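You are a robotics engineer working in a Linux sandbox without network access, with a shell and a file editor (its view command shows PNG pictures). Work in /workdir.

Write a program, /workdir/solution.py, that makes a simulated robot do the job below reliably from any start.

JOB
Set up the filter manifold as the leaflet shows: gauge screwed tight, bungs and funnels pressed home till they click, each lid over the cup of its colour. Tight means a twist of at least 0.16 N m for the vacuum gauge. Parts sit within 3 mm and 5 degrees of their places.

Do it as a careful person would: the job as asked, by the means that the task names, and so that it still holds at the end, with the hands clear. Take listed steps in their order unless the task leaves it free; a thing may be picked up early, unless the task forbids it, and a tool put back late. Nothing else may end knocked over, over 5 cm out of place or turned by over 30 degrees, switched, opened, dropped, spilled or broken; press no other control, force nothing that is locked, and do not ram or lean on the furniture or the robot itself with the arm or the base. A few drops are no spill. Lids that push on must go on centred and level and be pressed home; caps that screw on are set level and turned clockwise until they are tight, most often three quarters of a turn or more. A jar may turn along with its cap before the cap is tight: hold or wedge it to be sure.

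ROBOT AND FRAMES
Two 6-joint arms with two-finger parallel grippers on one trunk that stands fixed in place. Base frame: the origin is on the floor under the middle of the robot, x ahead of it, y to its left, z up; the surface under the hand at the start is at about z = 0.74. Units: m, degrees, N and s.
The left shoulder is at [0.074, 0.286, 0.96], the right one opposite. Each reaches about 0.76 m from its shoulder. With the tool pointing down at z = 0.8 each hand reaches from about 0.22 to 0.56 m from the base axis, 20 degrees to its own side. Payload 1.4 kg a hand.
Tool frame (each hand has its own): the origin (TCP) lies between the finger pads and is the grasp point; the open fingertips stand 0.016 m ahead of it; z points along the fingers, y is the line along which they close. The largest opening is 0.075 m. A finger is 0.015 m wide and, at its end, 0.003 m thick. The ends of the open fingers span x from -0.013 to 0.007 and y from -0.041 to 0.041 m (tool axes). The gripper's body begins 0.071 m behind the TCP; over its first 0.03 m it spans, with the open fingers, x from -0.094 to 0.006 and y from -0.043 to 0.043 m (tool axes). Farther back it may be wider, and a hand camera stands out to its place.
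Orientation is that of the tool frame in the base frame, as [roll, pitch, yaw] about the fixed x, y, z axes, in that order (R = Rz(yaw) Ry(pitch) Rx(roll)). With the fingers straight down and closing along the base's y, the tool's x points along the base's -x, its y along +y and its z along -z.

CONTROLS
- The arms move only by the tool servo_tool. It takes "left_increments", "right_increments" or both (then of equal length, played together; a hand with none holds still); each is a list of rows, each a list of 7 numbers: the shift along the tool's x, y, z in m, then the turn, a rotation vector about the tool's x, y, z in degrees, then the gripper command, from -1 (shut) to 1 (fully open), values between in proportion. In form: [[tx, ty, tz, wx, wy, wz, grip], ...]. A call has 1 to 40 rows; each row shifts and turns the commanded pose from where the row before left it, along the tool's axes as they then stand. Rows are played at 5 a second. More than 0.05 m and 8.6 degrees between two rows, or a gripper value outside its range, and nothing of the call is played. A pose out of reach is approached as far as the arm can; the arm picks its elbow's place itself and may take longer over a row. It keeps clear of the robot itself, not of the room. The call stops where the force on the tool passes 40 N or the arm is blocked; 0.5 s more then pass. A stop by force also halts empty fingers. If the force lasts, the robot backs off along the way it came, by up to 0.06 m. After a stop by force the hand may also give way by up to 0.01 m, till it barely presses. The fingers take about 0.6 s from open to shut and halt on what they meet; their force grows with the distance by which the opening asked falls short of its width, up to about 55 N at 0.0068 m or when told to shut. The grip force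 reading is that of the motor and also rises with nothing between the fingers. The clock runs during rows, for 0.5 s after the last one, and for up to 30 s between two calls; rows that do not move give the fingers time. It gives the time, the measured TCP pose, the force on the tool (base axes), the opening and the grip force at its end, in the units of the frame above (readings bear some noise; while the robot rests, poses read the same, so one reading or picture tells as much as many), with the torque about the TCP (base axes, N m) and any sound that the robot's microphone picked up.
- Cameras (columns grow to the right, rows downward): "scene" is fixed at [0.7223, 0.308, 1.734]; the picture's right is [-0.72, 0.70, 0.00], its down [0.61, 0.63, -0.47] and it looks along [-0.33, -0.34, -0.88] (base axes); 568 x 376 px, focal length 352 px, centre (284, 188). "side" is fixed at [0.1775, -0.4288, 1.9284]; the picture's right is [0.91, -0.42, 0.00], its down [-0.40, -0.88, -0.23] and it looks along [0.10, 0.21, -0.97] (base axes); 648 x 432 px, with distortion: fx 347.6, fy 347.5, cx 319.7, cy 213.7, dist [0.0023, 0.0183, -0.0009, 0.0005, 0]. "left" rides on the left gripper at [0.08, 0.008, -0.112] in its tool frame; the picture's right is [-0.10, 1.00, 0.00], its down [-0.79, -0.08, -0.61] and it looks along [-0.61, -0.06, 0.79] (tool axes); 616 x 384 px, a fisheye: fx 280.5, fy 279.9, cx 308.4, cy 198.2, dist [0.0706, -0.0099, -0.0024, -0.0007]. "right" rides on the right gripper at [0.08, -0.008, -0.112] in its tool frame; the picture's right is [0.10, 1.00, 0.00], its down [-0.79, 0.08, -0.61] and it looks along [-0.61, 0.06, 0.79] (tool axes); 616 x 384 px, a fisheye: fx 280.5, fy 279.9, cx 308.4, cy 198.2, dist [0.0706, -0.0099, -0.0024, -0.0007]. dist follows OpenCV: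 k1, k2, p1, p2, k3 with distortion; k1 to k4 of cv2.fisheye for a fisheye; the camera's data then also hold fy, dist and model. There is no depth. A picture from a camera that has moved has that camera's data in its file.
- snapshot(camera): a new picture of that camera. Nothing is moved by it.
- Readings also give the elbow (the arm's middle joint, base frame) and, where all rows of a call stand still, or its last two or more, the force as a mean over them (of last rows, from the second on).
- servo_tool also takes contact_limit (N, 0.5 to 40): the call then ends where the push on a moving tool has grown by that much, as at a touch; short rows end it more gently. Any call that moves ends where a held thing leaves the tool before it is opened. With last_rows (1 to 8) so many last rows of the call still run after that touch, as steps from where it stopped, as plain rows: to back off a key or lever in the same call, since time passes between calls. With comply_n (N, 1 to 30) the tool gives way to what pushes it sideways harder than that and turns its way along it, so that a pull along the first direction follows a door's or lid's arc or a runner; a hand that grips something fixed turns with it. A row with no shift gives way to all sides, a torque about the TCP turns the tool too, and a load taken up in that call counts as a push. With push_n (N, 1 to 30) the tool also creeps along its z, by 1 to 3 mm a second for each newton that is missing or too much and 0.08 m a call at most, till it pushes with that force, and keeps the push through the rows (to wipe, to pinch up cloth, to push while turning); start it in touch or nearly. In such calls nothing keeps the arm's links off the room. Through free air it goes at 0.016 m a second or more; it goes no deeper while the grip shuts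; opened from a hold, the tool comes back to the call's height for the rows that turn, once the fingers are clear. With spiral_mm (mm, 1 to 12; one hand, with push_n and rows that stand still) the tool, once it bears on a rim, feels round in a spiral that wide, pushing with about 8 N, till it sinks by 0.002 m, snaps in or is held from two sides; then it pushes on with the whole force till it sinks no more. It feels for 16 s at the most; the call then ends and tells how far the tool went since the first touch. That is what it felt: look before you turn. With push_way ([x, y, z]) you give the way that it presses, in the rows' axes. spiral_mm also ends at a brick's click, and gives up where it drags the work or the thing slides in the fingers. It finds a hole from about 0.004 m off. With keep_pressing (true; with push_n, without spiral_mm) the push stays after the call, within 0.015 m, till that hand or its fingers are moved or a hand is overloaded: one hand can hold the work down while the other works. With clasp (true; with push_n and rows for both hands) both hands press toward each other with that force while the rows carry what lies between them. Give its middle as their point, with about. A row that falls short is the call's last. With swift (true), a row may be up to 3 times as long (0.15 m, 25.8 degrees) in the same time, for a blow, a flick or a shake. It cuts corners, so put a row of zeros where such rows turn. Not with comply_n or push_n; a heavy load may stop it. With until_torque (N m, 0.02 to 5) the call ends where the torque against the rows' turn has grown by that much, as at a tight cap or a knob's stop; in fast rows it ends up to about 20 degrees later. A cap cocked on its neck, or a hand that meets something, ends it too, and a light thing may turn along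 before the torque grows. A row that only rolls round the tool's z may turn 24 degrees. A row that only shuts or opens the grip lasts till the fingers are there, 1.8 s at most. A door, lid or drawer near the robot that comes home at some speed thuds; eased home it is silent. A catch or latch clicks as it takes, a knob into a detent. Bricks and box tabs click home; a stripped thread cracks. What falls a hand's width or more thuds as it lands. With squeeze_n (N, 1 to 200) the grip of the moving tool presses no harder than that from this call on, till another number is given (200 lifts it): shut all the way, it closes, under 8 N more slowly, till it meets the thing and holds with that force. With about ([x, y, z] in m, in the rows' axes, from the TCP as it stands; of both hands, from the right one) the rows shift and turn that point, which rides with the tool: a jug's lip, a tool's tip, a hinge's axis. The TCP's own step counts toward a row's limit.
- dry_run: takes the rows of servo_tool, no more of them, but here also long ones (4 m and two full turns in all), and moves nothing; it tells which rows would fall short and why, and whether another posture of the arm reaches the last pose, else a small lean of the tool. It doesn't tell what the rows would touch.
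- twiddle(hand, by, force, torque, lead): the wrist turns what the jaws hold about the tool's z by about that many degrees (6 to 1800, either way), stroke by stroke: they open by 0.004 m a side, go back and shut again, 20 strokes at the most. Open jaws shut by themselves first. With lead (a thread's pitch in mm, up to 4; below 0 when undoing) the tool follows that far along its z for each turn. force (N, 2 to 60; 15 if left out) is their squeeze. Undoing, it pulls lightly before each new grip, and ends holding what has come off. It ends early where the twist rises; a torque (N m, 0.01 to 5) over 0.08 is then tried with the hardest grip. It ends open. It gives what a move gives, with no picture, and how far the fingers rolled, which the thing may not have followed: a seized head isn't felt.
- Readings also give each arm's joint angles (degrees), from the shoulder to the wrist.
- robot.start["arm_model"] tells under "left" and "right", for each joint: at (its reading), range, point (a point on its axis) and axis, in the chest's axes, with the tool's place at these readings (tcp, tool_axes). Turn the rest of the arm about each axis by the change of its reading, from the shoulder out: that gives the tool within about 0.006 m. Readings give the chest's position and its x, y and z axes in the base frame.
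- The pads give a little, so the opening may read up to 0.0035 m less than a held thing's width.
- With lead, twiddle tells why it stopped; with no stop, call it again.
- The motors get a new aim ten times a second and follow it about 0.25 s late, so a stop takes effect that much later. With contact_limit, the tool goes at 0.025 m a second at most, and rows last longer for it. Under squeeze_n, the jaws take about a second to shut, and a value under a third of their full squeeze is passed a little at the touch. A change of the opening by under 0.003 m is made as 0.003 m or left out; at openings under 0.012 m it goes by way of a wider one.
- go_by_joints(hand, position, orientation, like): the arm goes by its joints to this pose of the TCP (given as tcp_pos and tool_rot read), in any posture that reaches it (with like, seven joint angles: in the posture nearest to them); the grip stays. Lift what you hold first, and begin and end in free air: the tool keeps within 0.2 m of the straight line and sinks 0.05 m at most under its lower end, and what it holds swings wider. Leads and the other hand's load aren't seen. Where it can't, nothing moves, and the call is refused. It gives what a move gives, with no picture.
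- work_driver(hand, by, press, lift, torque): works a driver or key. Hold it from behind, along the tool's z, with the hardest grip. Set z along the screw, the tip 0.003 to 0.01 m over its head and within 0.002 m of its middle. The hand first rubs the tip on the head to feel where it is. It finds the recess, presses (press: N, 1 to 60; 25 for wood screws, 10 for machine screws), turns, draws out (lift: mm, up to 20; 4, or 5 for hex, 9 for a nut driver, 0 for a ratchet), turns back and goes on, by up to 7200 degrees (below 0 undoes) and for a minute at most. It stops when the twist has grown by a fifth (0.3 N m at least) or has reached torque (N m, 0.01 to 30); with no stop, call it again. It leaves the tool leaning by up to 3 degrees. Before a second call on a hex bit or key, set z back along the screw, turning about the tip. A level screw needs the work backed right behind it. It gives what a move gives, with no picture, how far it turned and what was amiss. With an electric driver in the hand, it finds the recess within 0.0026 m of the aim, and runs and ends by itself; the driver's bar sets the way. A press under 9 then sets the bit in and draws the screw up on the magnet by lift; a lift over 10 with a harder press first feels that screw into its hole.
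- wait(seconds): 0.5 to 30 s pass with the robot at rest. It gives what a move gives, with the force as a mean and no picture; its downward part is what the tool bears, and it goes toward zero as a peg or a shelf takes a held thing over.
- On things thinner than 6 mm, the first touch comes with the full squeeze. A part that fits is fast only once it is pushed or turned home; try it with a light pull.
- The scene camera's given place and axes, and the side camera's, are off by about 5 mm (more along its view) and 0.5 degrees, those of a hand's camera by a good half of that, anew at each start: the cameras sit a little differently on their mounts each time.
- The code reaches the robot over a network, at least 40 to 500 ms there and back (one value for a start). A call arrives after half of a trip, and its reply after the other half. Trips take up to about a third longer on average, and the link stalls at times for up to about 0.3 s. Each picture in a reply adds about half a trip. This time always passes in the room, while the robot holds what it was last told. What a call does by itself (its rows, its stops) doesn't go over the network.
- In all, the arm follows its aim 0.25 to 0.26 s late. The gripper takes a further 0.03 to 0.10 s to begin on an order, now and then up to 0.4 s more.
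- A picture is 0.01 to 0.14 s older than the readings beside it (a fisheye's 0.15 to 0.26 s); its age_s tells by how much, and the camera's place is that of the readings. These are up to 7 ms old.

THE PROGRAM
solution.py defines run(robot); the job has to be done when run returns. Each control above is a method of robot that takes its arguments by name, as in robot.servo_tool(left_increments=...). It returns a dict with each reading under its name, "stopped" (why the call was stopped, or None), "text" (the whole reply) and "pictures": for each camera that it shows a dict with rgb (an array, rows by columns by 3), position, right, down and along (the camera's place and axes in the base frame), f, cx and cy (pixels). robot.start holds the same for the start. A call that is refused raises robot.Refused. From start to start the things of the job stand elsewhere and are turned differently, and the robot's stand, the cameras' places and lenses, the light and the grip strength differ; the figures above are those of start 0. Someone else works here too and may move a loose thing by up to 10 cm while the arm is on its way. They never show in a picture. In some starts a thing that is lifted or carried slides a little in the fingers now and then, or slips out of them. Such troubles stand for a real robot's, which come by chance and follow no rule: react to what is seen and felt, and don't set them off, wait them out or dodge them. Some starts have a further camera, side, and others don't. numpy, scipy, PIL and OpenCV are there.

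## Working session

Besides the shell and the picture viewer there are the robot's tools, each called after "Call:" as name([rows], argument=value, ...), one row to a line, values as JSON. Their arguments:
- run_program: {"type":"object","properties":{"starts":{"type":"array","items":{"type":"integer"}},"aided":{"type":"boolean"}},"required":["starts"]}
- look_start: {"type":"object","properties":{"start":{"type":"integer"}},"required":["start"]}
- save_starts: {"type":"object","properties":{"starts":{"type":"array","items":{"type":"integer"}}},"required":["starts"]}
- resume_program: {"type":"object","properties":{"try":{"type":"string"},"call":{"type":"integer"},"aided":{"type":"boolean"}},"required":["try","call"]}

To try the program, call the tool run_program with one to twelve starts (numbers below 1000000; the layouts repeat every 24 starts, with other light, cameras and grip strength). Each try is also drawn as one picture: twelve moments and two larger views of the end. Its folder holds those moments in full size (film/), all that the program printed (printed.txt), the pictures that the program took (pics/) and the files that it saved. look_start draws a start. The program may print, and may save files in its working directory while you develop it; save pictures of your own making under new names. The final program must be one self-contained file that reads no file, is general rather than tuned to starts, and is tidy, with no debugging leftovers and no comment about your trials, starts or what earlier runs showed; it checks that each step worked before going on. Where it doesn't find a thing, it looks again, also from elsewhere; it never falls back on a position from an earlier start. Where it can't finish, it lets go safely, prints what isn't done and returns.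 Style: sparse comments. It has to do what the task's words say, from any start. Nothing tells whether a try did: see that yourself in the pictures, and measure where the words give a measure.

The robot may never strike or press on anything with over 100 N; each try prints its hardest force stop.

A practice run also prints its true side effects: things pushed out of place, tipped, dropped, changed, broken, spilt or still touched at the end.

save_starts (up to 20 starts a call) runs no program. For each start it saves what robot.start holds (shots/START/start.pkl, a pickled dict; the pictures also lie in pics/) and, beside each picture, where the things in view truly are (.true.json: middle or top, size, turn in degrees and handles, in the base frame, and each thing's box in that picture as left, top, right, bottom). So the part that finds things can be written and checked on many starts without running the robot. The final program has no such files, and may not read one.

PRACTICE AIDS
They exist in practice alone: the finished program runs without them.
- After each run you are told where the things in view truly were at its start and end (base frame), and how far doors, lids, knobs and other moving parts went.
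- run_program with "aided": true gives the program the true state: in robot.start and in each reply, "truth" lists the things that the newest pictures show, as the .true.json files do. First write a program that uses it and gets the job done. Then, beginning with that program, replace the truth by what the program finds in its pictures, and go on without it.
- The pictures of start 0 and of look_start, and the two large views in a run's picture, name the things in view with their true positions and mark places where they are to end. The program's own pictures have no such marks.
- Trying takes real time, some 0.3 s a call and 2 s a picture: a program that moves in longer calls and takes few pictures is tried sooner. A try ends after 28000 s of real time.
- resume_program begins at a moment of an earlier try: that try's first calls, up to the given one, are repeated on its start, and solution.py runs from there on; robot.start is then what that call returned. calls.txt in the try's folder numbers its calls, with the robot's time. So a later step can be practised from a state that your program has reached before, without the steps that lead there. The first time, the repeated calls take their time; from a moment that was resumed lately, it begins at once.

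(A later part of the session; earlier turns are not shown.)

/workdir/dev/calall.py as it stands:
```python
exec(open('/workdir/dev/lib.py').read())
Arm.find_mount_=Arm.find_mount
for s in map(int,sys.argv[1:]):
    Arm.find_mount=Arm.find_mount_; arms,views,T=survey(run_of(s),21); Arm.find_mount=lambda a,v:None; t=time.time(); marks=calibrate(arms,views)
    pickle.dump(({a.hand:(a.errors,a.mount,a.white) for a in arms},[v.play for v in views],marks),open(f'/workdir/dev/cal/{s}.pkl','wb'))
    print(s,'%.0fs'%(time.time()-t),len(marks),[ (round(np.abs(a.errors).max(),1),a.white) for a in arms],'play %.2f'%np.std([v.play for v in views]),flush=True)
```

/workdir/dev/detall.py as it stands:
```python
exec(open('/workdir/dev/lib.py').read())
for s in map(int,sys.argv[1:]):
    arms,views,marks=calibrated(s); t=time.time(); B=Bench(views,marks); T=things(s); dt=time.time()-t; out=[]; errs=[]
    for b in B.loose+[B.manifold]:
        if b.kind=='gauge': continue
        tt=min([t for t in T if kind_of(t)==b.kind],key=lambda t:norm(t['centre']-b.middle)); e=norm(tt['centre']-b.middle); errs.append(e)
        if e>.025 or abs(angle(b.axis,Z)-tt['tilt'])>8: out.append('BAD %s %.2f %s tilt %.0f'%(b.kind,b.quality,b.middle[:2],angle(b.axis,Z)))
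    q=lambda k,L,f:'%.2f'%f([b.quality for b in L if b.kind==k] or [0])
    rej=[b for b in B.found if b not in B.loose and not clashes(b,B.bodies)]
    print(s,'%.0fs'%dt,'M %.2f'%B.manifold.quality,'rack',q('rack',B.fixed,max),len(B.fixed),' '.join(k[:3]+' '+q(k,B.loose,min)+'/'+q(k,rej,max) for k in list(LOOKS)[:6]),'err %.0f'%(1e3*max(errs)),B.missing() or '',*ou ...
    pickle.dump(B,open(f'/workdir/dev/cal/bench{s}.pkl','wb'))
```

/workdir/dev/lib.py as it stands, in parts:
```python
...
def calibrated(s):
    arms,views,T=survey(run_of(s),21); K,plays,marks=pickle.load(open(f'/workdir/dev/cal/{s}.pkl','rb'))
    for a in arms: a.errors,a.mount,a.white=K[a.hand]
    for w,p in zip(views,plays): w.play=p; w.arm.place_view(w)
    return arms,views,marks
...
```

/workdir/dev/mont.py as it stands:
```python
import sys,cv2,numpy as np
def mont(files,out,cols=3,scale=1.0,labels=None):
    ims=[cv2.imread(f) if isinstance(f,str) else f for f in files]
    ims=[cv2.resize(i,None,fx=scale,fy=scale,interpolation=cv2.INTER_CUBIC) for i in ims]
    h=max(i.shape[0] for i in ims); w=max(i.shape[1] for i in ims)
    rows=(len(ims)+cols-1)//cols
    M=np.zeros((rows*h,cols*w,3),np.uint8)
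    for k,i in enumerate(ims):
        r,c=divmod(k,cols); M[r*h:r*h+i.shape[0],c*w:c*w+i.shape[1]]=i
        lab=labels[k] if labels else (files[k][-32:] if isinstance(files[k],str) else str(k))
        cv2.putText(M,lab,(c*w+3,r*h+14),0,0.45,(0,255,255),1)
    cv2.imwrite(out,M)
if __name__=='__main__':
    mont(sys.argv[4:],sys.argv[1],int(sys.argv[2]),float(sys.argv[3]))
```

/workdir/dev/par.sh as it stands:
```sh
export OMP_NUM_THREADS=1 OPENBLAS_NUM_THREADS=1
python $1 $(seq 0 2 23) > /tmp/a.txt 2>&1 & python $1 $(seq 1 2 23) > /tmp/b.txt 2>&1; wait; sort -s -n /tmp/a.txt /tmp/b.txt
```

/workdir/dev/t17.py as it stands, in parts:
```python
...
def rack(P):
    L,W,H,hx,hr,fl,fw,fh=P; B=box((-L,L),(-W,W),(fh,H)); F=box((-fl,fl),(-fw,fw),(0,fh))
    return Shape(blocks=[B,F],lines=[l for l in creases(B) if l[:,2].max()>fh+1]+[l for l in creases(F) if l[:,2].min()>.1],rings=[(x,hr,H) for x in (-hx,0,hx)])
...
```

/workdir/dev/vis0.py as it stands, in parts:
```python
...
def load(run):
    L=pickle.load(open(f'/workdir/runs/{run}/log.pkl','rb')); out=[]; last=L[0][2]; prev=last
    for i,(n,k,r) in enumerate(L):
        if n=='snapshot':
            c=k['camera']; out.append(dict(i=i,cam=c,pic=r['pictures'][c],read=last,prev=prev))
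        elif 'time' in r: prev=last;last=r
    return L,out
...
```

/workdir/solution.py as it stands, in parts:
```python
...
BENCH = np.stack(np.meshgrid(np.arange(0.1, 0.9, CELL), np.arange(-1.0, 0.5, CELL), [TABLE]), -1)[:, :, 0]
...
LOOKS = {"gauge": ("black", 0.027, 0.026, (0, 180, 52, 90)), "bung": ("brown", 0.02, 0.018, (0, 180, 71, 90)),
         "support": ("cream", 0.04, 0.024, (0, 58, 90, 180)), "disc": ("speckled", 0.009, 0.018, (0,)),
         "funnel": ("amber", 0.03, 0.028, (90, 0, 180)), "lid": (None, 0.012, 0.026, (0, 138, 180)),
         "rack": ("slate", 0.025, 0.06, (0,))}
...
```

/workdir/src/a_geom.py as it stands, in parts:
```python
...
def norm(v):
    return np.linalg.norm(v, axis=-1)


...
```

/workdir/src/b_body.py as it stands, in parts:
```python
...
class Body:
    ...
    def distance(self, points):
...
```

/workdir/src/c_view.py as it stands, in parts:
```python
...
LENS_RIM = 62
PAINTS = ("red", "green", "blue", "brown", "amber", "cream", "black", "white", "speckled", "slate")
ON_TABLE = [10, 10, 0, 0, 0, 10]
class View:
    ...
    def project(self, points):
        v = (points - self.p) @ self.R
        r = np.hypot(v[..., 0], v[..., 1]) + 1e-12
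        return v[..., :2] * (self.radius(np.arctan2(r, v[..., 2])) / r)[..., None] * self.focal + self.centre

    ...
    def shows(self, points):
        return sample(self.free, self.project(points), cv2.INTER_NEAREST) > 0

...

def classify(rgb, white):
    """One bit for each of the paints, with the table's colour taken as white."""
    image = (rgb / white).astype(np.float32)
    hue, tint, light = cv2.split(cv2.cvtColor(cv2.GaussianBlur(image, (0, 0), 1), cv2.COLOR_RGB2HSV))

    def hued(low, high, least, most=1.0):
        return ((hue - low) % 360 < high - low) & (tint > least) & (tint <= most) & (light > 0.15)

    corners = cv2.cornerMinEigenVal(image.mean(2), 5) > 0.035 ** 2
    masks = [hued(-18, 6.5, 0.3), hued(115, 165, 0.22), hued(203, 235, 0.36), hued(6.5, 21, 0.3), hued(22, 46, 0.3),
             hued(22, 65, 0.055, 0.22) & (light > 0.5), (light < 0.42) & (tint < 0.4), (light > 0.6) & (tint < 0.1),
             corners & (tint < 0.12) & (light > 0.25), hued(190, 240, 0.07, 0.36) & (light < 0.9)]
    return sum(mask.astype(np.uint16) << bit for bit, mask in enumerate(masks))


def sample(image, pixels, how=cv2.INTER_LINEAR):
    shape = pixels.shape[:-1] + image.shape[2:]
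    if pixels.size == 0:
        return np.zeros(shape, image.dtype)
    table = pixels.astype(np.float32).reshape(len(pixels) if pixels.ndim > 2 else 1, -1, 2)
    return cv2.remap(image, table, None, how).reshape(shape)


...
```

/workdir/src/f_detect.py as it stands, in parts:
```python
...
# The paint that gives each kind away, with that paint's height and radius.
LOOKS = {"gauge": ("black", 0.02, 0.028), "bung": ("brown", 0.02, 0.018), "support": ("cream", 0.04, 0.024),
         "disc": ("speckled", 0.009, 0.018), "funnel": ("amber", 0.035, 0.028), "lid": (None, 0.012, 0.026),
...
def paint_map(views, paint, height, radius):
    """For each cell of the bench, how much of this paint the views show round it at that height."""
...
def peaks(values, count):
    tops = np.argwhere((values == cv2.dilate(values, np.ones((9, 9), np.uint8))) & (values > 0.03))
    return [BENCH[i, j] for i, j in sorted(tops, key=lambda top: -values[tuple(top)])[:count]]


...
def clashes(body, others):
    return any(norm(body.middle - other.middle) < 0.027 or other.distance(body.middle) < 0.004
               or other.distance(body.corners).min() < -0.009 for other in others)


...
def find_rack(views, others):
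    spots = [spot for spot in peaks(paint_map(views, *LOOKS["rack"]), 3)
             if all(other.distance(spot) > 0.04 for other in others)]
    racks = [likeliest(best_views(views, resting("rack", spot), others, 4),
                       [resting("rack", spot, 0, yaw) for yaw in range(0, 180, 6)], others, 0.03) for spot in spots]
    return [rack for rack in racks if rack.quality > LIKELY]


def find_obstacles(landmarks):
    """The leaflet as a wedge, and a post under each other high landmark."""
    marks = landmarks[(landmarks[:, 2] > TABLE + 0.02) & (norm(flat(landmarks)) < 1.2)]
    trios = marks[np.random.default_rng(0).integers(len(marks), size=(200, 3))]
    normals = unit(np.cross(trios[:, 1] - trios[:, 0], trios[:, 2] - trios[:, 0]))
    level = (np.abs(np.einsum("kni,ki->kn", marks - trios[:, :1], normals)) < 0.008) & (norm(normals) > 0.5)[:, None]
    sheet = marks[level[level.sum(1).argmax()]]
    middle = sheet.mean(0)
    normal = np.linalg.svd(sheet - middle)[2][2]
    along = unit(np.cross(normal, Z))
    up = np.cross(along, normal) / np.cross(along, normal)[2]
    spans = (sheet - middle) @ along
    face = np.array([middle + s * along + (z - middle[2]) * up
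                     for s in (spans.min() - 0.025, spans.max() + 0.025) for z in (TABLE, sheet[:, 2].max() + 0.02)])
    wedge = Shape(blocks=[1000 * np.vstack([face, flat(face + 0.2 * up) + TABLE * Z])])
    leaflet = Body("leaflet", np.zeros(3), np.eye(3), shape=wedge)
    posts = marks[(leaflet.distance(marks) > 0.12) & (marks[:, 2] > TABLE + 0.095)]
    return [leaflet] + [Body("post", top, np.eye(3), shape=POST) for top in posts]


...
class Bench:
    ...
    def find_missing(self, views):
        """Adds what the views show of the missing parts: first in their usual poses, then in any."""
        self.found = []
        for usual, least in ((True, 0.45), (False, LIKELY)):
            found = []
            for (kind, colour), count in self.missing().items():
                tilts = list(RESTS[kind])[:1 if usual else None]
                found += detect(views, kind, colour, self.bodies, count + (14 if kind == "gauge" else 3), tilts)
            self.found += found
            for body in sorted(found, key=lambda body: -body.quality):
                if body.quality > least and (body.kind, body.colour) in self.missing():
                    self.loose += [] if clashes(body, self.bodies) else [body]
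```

View /workdir/view/lay0.png

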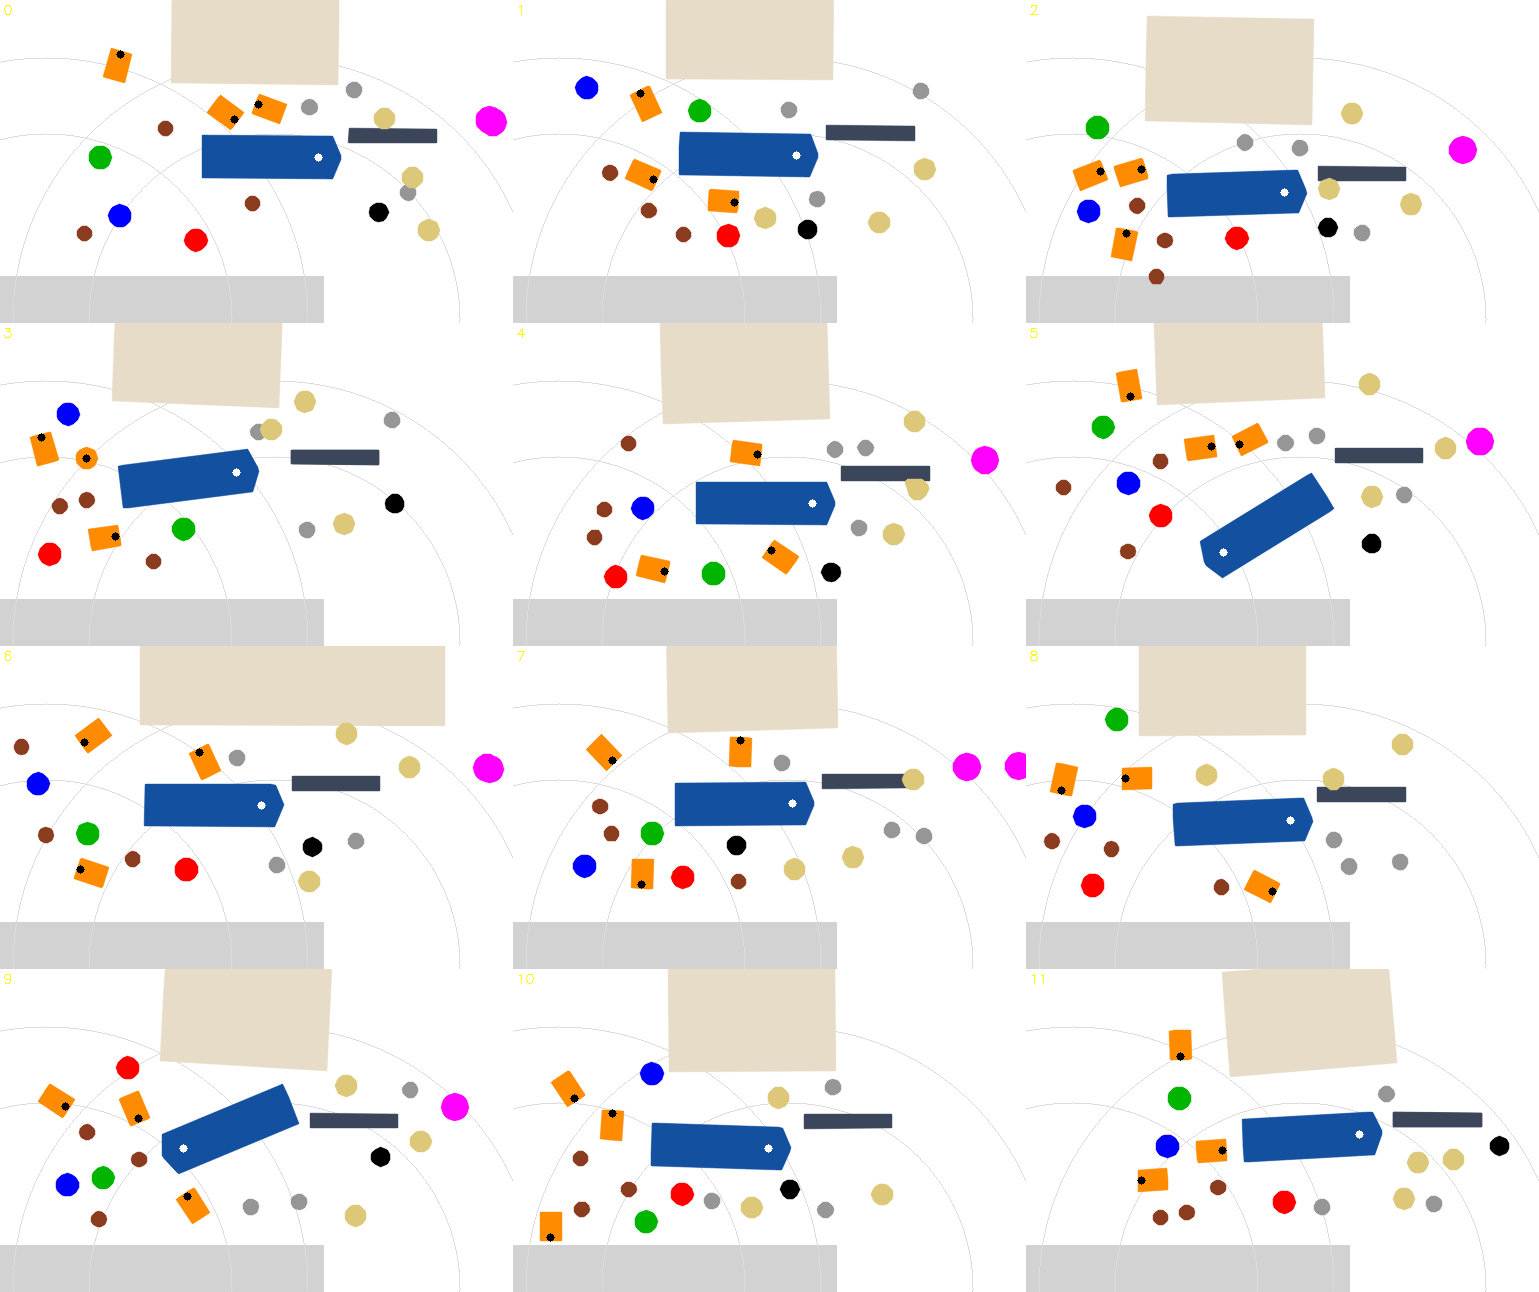

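View /workdir/view/lay1.png

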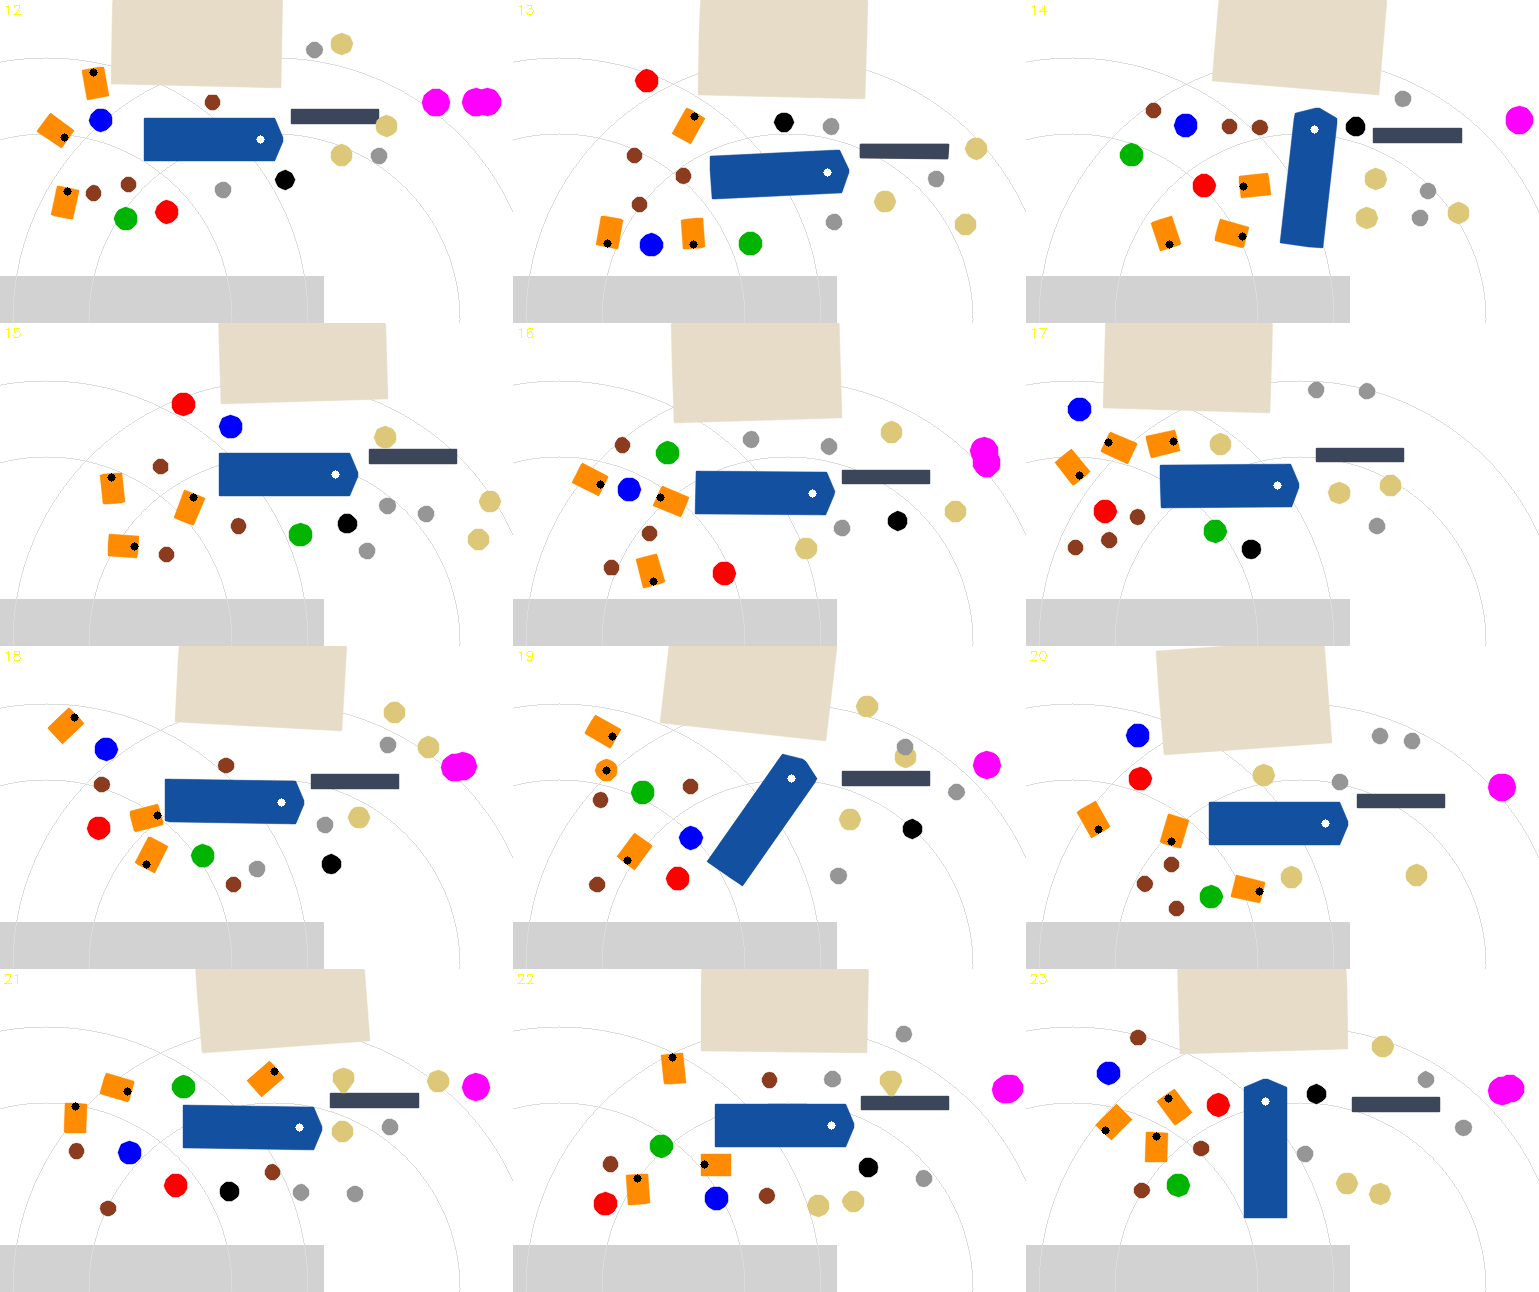

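```bash
cd /workdir && export OMP_NUM_THREADS=1 OPENBLAS_NUM_THREADS=1 && grep -i gauge runs/015_start32/*.txt runs/016_start44/*.txt | head; ls runs/015_start32; cat > dev/t20.py <<'EOF'
exec(open('/workdir/dev/lib.py').read())
ims=[]
for s in (8,20,0):
    arms,views,marks=calibrated(s); B=pickle.load(open(f'/workdir/dev/cal/bench{s}.pkl','rb'))
    m=paint_map(views,*LOOKS['gauge']); im=cv2.cvtColor(np.clip(m*700,0,255).astype(np.uint8),cv2.COLOR_GRAY2BGR)
    pts=BENCH+.03*Z; tot=0;wt=1e-6
    for w in views:
        k=w.shows(pts)*np.maximum((w.p[2]-pts[...,2])/norm(pts-w.p),0)**30; tot=tot+k[...,None]*sample(w.rgb,w.project(pts)); wt=wt+k
    for i in (im,(tot/wt[...,None]).astype(np.uint8)[...,::-1]): ims.append(np.ascontiguousarray(i.transpose(1,0,2)[::-1,::-1]))
mont(ims,'/workdir/view/a.png',2,2)
EOF
python dev/t20.py
```

```text
calls.pkl
calls.txt
film
film.png
log.txt
pics
printed.txt
solution.py
```

View /workdir/view/a.png

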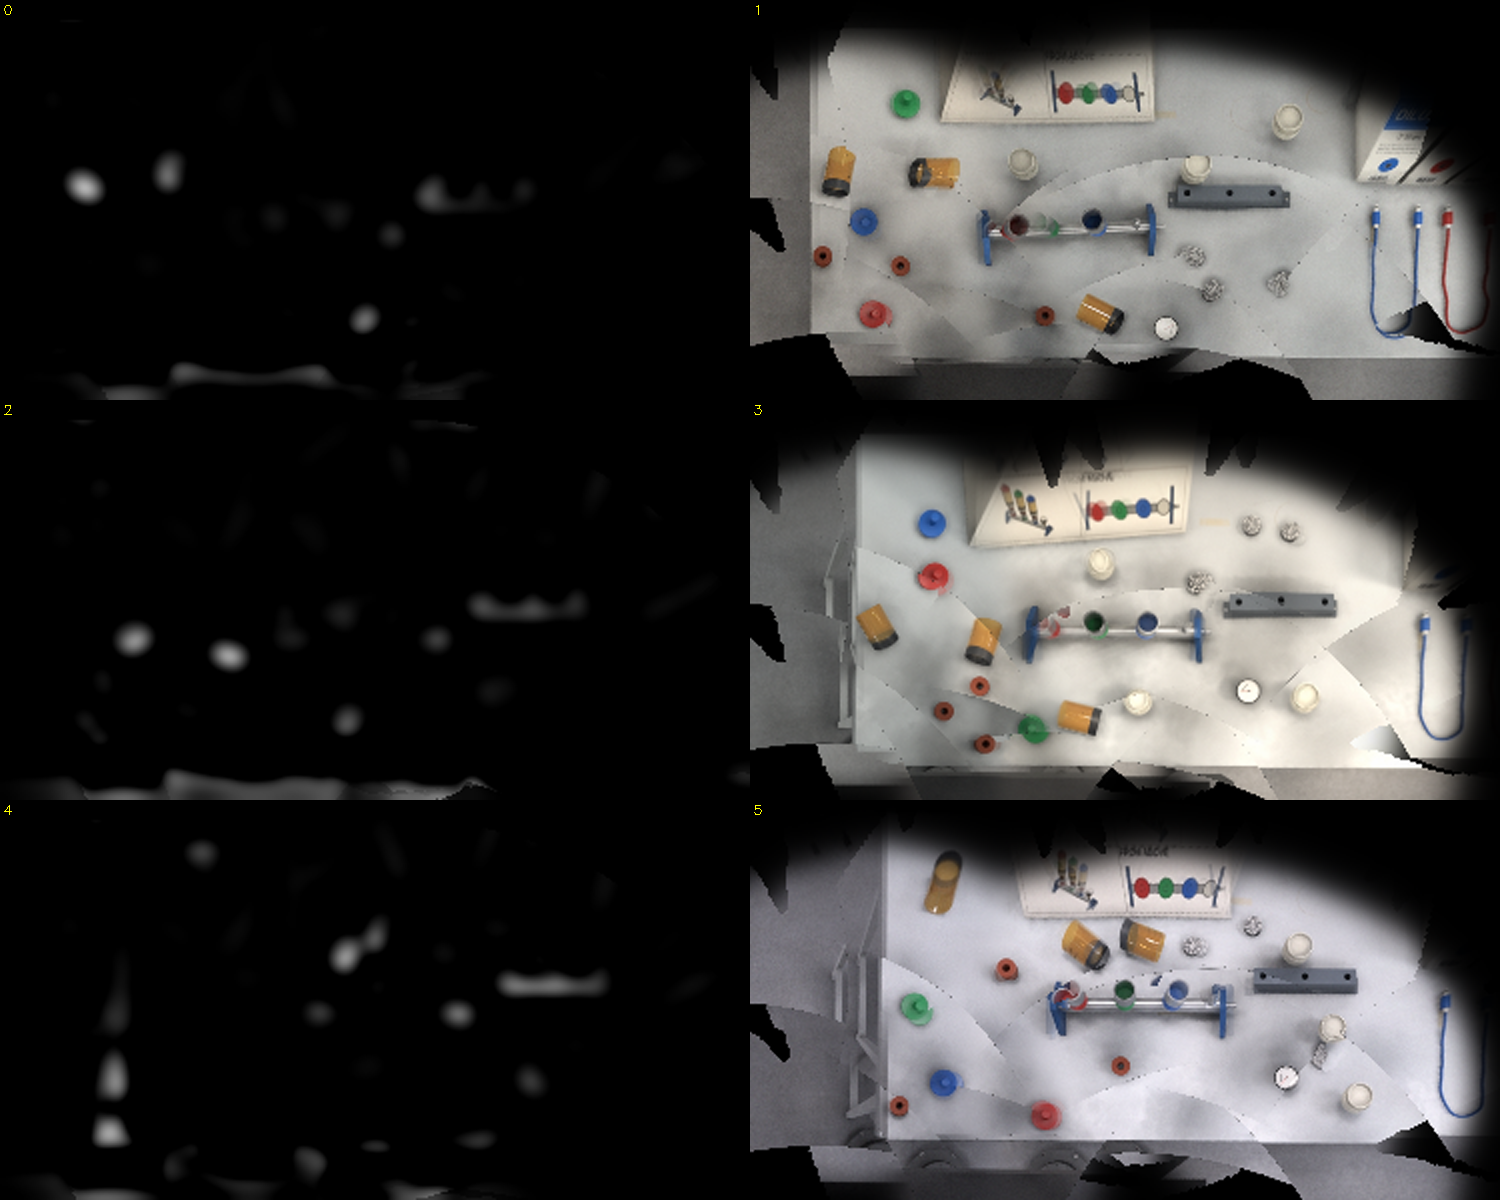

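```bash
cd /workdir && python - <<'EOF'
import re
def sub(f,a,b):
    s=open(f).read(); assert s.count(a)==1,(f,a,s.count(a)); open(f,'w').write(s.replace(a,b))
open('dev/ed.py','w').write('''def sub(f,a,b):
    f='/workdir/src/'+[x for x in __import__('os').listdir('/workdir/src') if x.startswith(f)][0] if len(f)==1 else f
    s=open(f).read(); assert s.count(a)==1,(f,a,s.count(a)); open(f,'w').write(s.replace(a,b))
def between(f,a,b,new):
    f='/workdir/src/'+[x for x in __import__('os').listdir('/workdir/src') if x.startswith(f)][0] if len(f)==1 else f
    s=open(f).read(); assert s.count(a)==1,(f,a,s.count(a)); i=s.index(a); j=s.index(b,i+1) if b else len(s); open(f,'w').write(s[:i]+new+s[j:])
''')
exec(open('dev/ed.py').read())
sub('c','"speckled", "slate")','"speckled", "slate", "dial")')
between('c','    masks = [hued(-18','    return sum(mask','''    black, white = (light < 0.42) & (tint < 0.4), (light > 0.6) & (tint < 0.1)
    patches = cv2.connectedComponents(np.uint8(light > 0.75 * cv2.dilate(light, np.ones((7, 7)))), connectivity=4)[1]
    enclosed = (np.bincount(patches.ravel()) < 8000)[patches]
    masks = [hued(-18, 6.5, 0.3), hued(115, 165, 0.22), hued(203, 235, 0.36), hued(6.5, 21, 0.3), hued(22, 46, 0.3),
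             hued(22, 65, 0.055, 0.22) & (light > 0.5), black, white, corners & (tint < 0.12) & (light > 0.25),
             hued(190, 240, 0.07, 0.36) & (light < 0.9), black | white & enclosed]
''')
sub('f','"gauge": ("black", 0.02, 0.028)','"gauge": ("dial", 0.032, 0.024)')
sub('f','peaks(paint_map(views, *LOOKS["rack"]), 3)\n             if all(other.distance(spot) > 0.04 for other in others)]','peaks(paint_map(views, *LOOKS["rack"]), 12)\n             if all(other.distance(spot) > 0.04 for other in others)][:5]')
sub('f','    return [rack for rack in racks if rack.quality > LIKELY]','    return sorted((rack for rack in racks if rack.quality > 0.7 * LIKELY), key=lambda rack: -rack.quality)[:1]')
sub('f','''    spans = (sheet - middle) @ along
''','''    spans = (sheet - middle) @ along
    runs = np.split(np.sort(spans), np.nonzero(np.diff(np.sort(spans)) > 0.12)[0] + 1)
    spans = max(runs, key=len)
''')
sub('f','        self.found = []\n','')
sub('f','            self.found += found\n','')
sub('f','count + (14 if kind == "gauge" else 3)','count + (7 if kind == "gauge" else 3)')
sub('dev/detall.py',"    rej=[b for b in B.found if b not in B.loose and not clashes(b,B.bodies)]\n","")
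sub('dev/detall.py',"+'/'+q(k,rej,max)","")
EOF
sed -i 's/def classify(rgb, white)/def classify(rgb, table)/; s|image = (rgb / white).astype|image = (rgb / table).astype|' src/c_view.py
sh dev/par.sh dev/calall.py | cut -c1-60 | tail -3; sh dev/par.sh dev/detall.py
```

```text
21 12s 274 [(np.float64(1.7), array([208., 206., 201.])), (n
22 12s 269 [(np.float64(1.1), array([196., 198., 201.])), (n
23 12s 240 [(np.float64(1.0), array([145., 140., 143.])), (n
0 15s M 0.58 rack 0.62 4 gau 0.62 bun 0.71 sup 0.51 dis 0.56 fun 0.46 lid 0.61 err 6 
1 16s M 0.61 rack 0.70 2 gau 0.56 bun 0.74 sup 0.48 dis 0.59 fun 0.49 lid 0.64 err 14 
2 19s M 0.59 rack 0.64 2 gau 0.64 bun 0.64 sup 0.32 dis 0.61 fun 0.51 lid 0.65 err 9 
3 14s M 0.62 rack 0.73 2 gau 0.51 bun 0.70 sup 0.52 dis 0.57 fun 0.46 lid 0.62 err 3 
4 17s M 0.55 rack 0.71 3 gau 0.58 bun 0.71 sup 0.48 dis 0.51 fun 0.45 lid 0.60 err 7 
5 34s M 0.59 rack 0.74 3 gau 0.44 bun 0.72 sup 0.28 dis 0.56 fun 0.46 lid 0.64 err 4 
6 12s M 0.58 rack 0.67 4 gau 0.51 bun 0.71 sup 0.50 dis 0.53 fun 0.46 lid 0.61 err 12 
7 17s M 0.61 rack 0.65 5 gau 0.53 bun 0.72 sup 0.47 dis 0.53 fun 0.45 lid 0.62 err 7 
8 30s M 0.56 rack 0.59 2 gau 0.56 bun 0.64 sup 0.38 dis 0.49 fun 0.50 lid 0.60 err 12 
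9 17s M 0.60 rack 0.71 3 gau 0.58 bun 0.76 sup 0.45 dis 0.62 fun 0.64 lid 0.66 err 3 
10 17s M 0.62 rack 0.73 2 gau 0.58 bun 0.69 sup 0.52 dis 0.55 fun 0.47 lid 0.53 err 3 
11 18s M 0.59 rack 0.59 2 gau 0.63 bun 0.70 sup 0.52 dis 0.61 fun 0.55 lid 0.63 err 6 
12 15s M 0.62 rack 0.68 4 gau 0.61 bun 0.70 sup 0.48 dis 0.57 fun 0.55 lid 0.62 err 6 
13 17s M 0.56 rack 0.72 2 gau 0.56 bun 0.73 sup 0.48 dis 0.54 fun 0.43 lid 0.59 err 6 
14 16s M 0.59 rack 0.70 3 gau 0.64 bun 0.77 sup 0.51 dis 0.59 fun 0.51 lid 0.67 err 8 
15 13s M 0.61 rack 0.53 2 gau 0.60 bun 0.72 sup 0.49 dis 0.57 fun 0.54 lid 0.67 err 6 
16 10s M 0.62 rack 0.72 4 gau 0.62 bun 0.70 sup 0.52 dis 0.60 fun 0.47 lid 0.67 err 9 
17 11s M 0.58 rack 0.66 2 gau 0.64 bun 0.72 sup 0.47 dis 0.57 fun 0.54 lid 0.59 err 7 
18 14s M 0.65 rack 0.68 4 gau 0.50 bun 0.73 sup 0.47 dis 0.60 fun 0.48 lid 0.60 err 6 
19 18s M 0.56 rack 0.65 3 gau 0.66 bun 0.75 sup 0.52 dis 0.51 fun 0.56 lid 0.64 err 3 
20 47s M 0.55 rack 0.68 2 gau 0.38 bun 0.73 sup 0.43 dis 0.53 fun 0.56 lid 0.62 err 10 
21 33s M 0.58 rack 0.65 3 gau 0.57 bun 0.74 sup 0.35 dis 0.48 fun 0.50 lid 0.62 err 8 
22 26s M 0.58 rack 0.61 4 gau 0.52 bun 0.70 sup 0.35 dis 0.53 fun 0.48 lid 0.61 err 3 
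23 28s M 0.54 rack 0.27 5 gau 0.61 bun 0.70 sup 0.45 dis 0.55 fun 0.38 lid 0.58 err 8 
```

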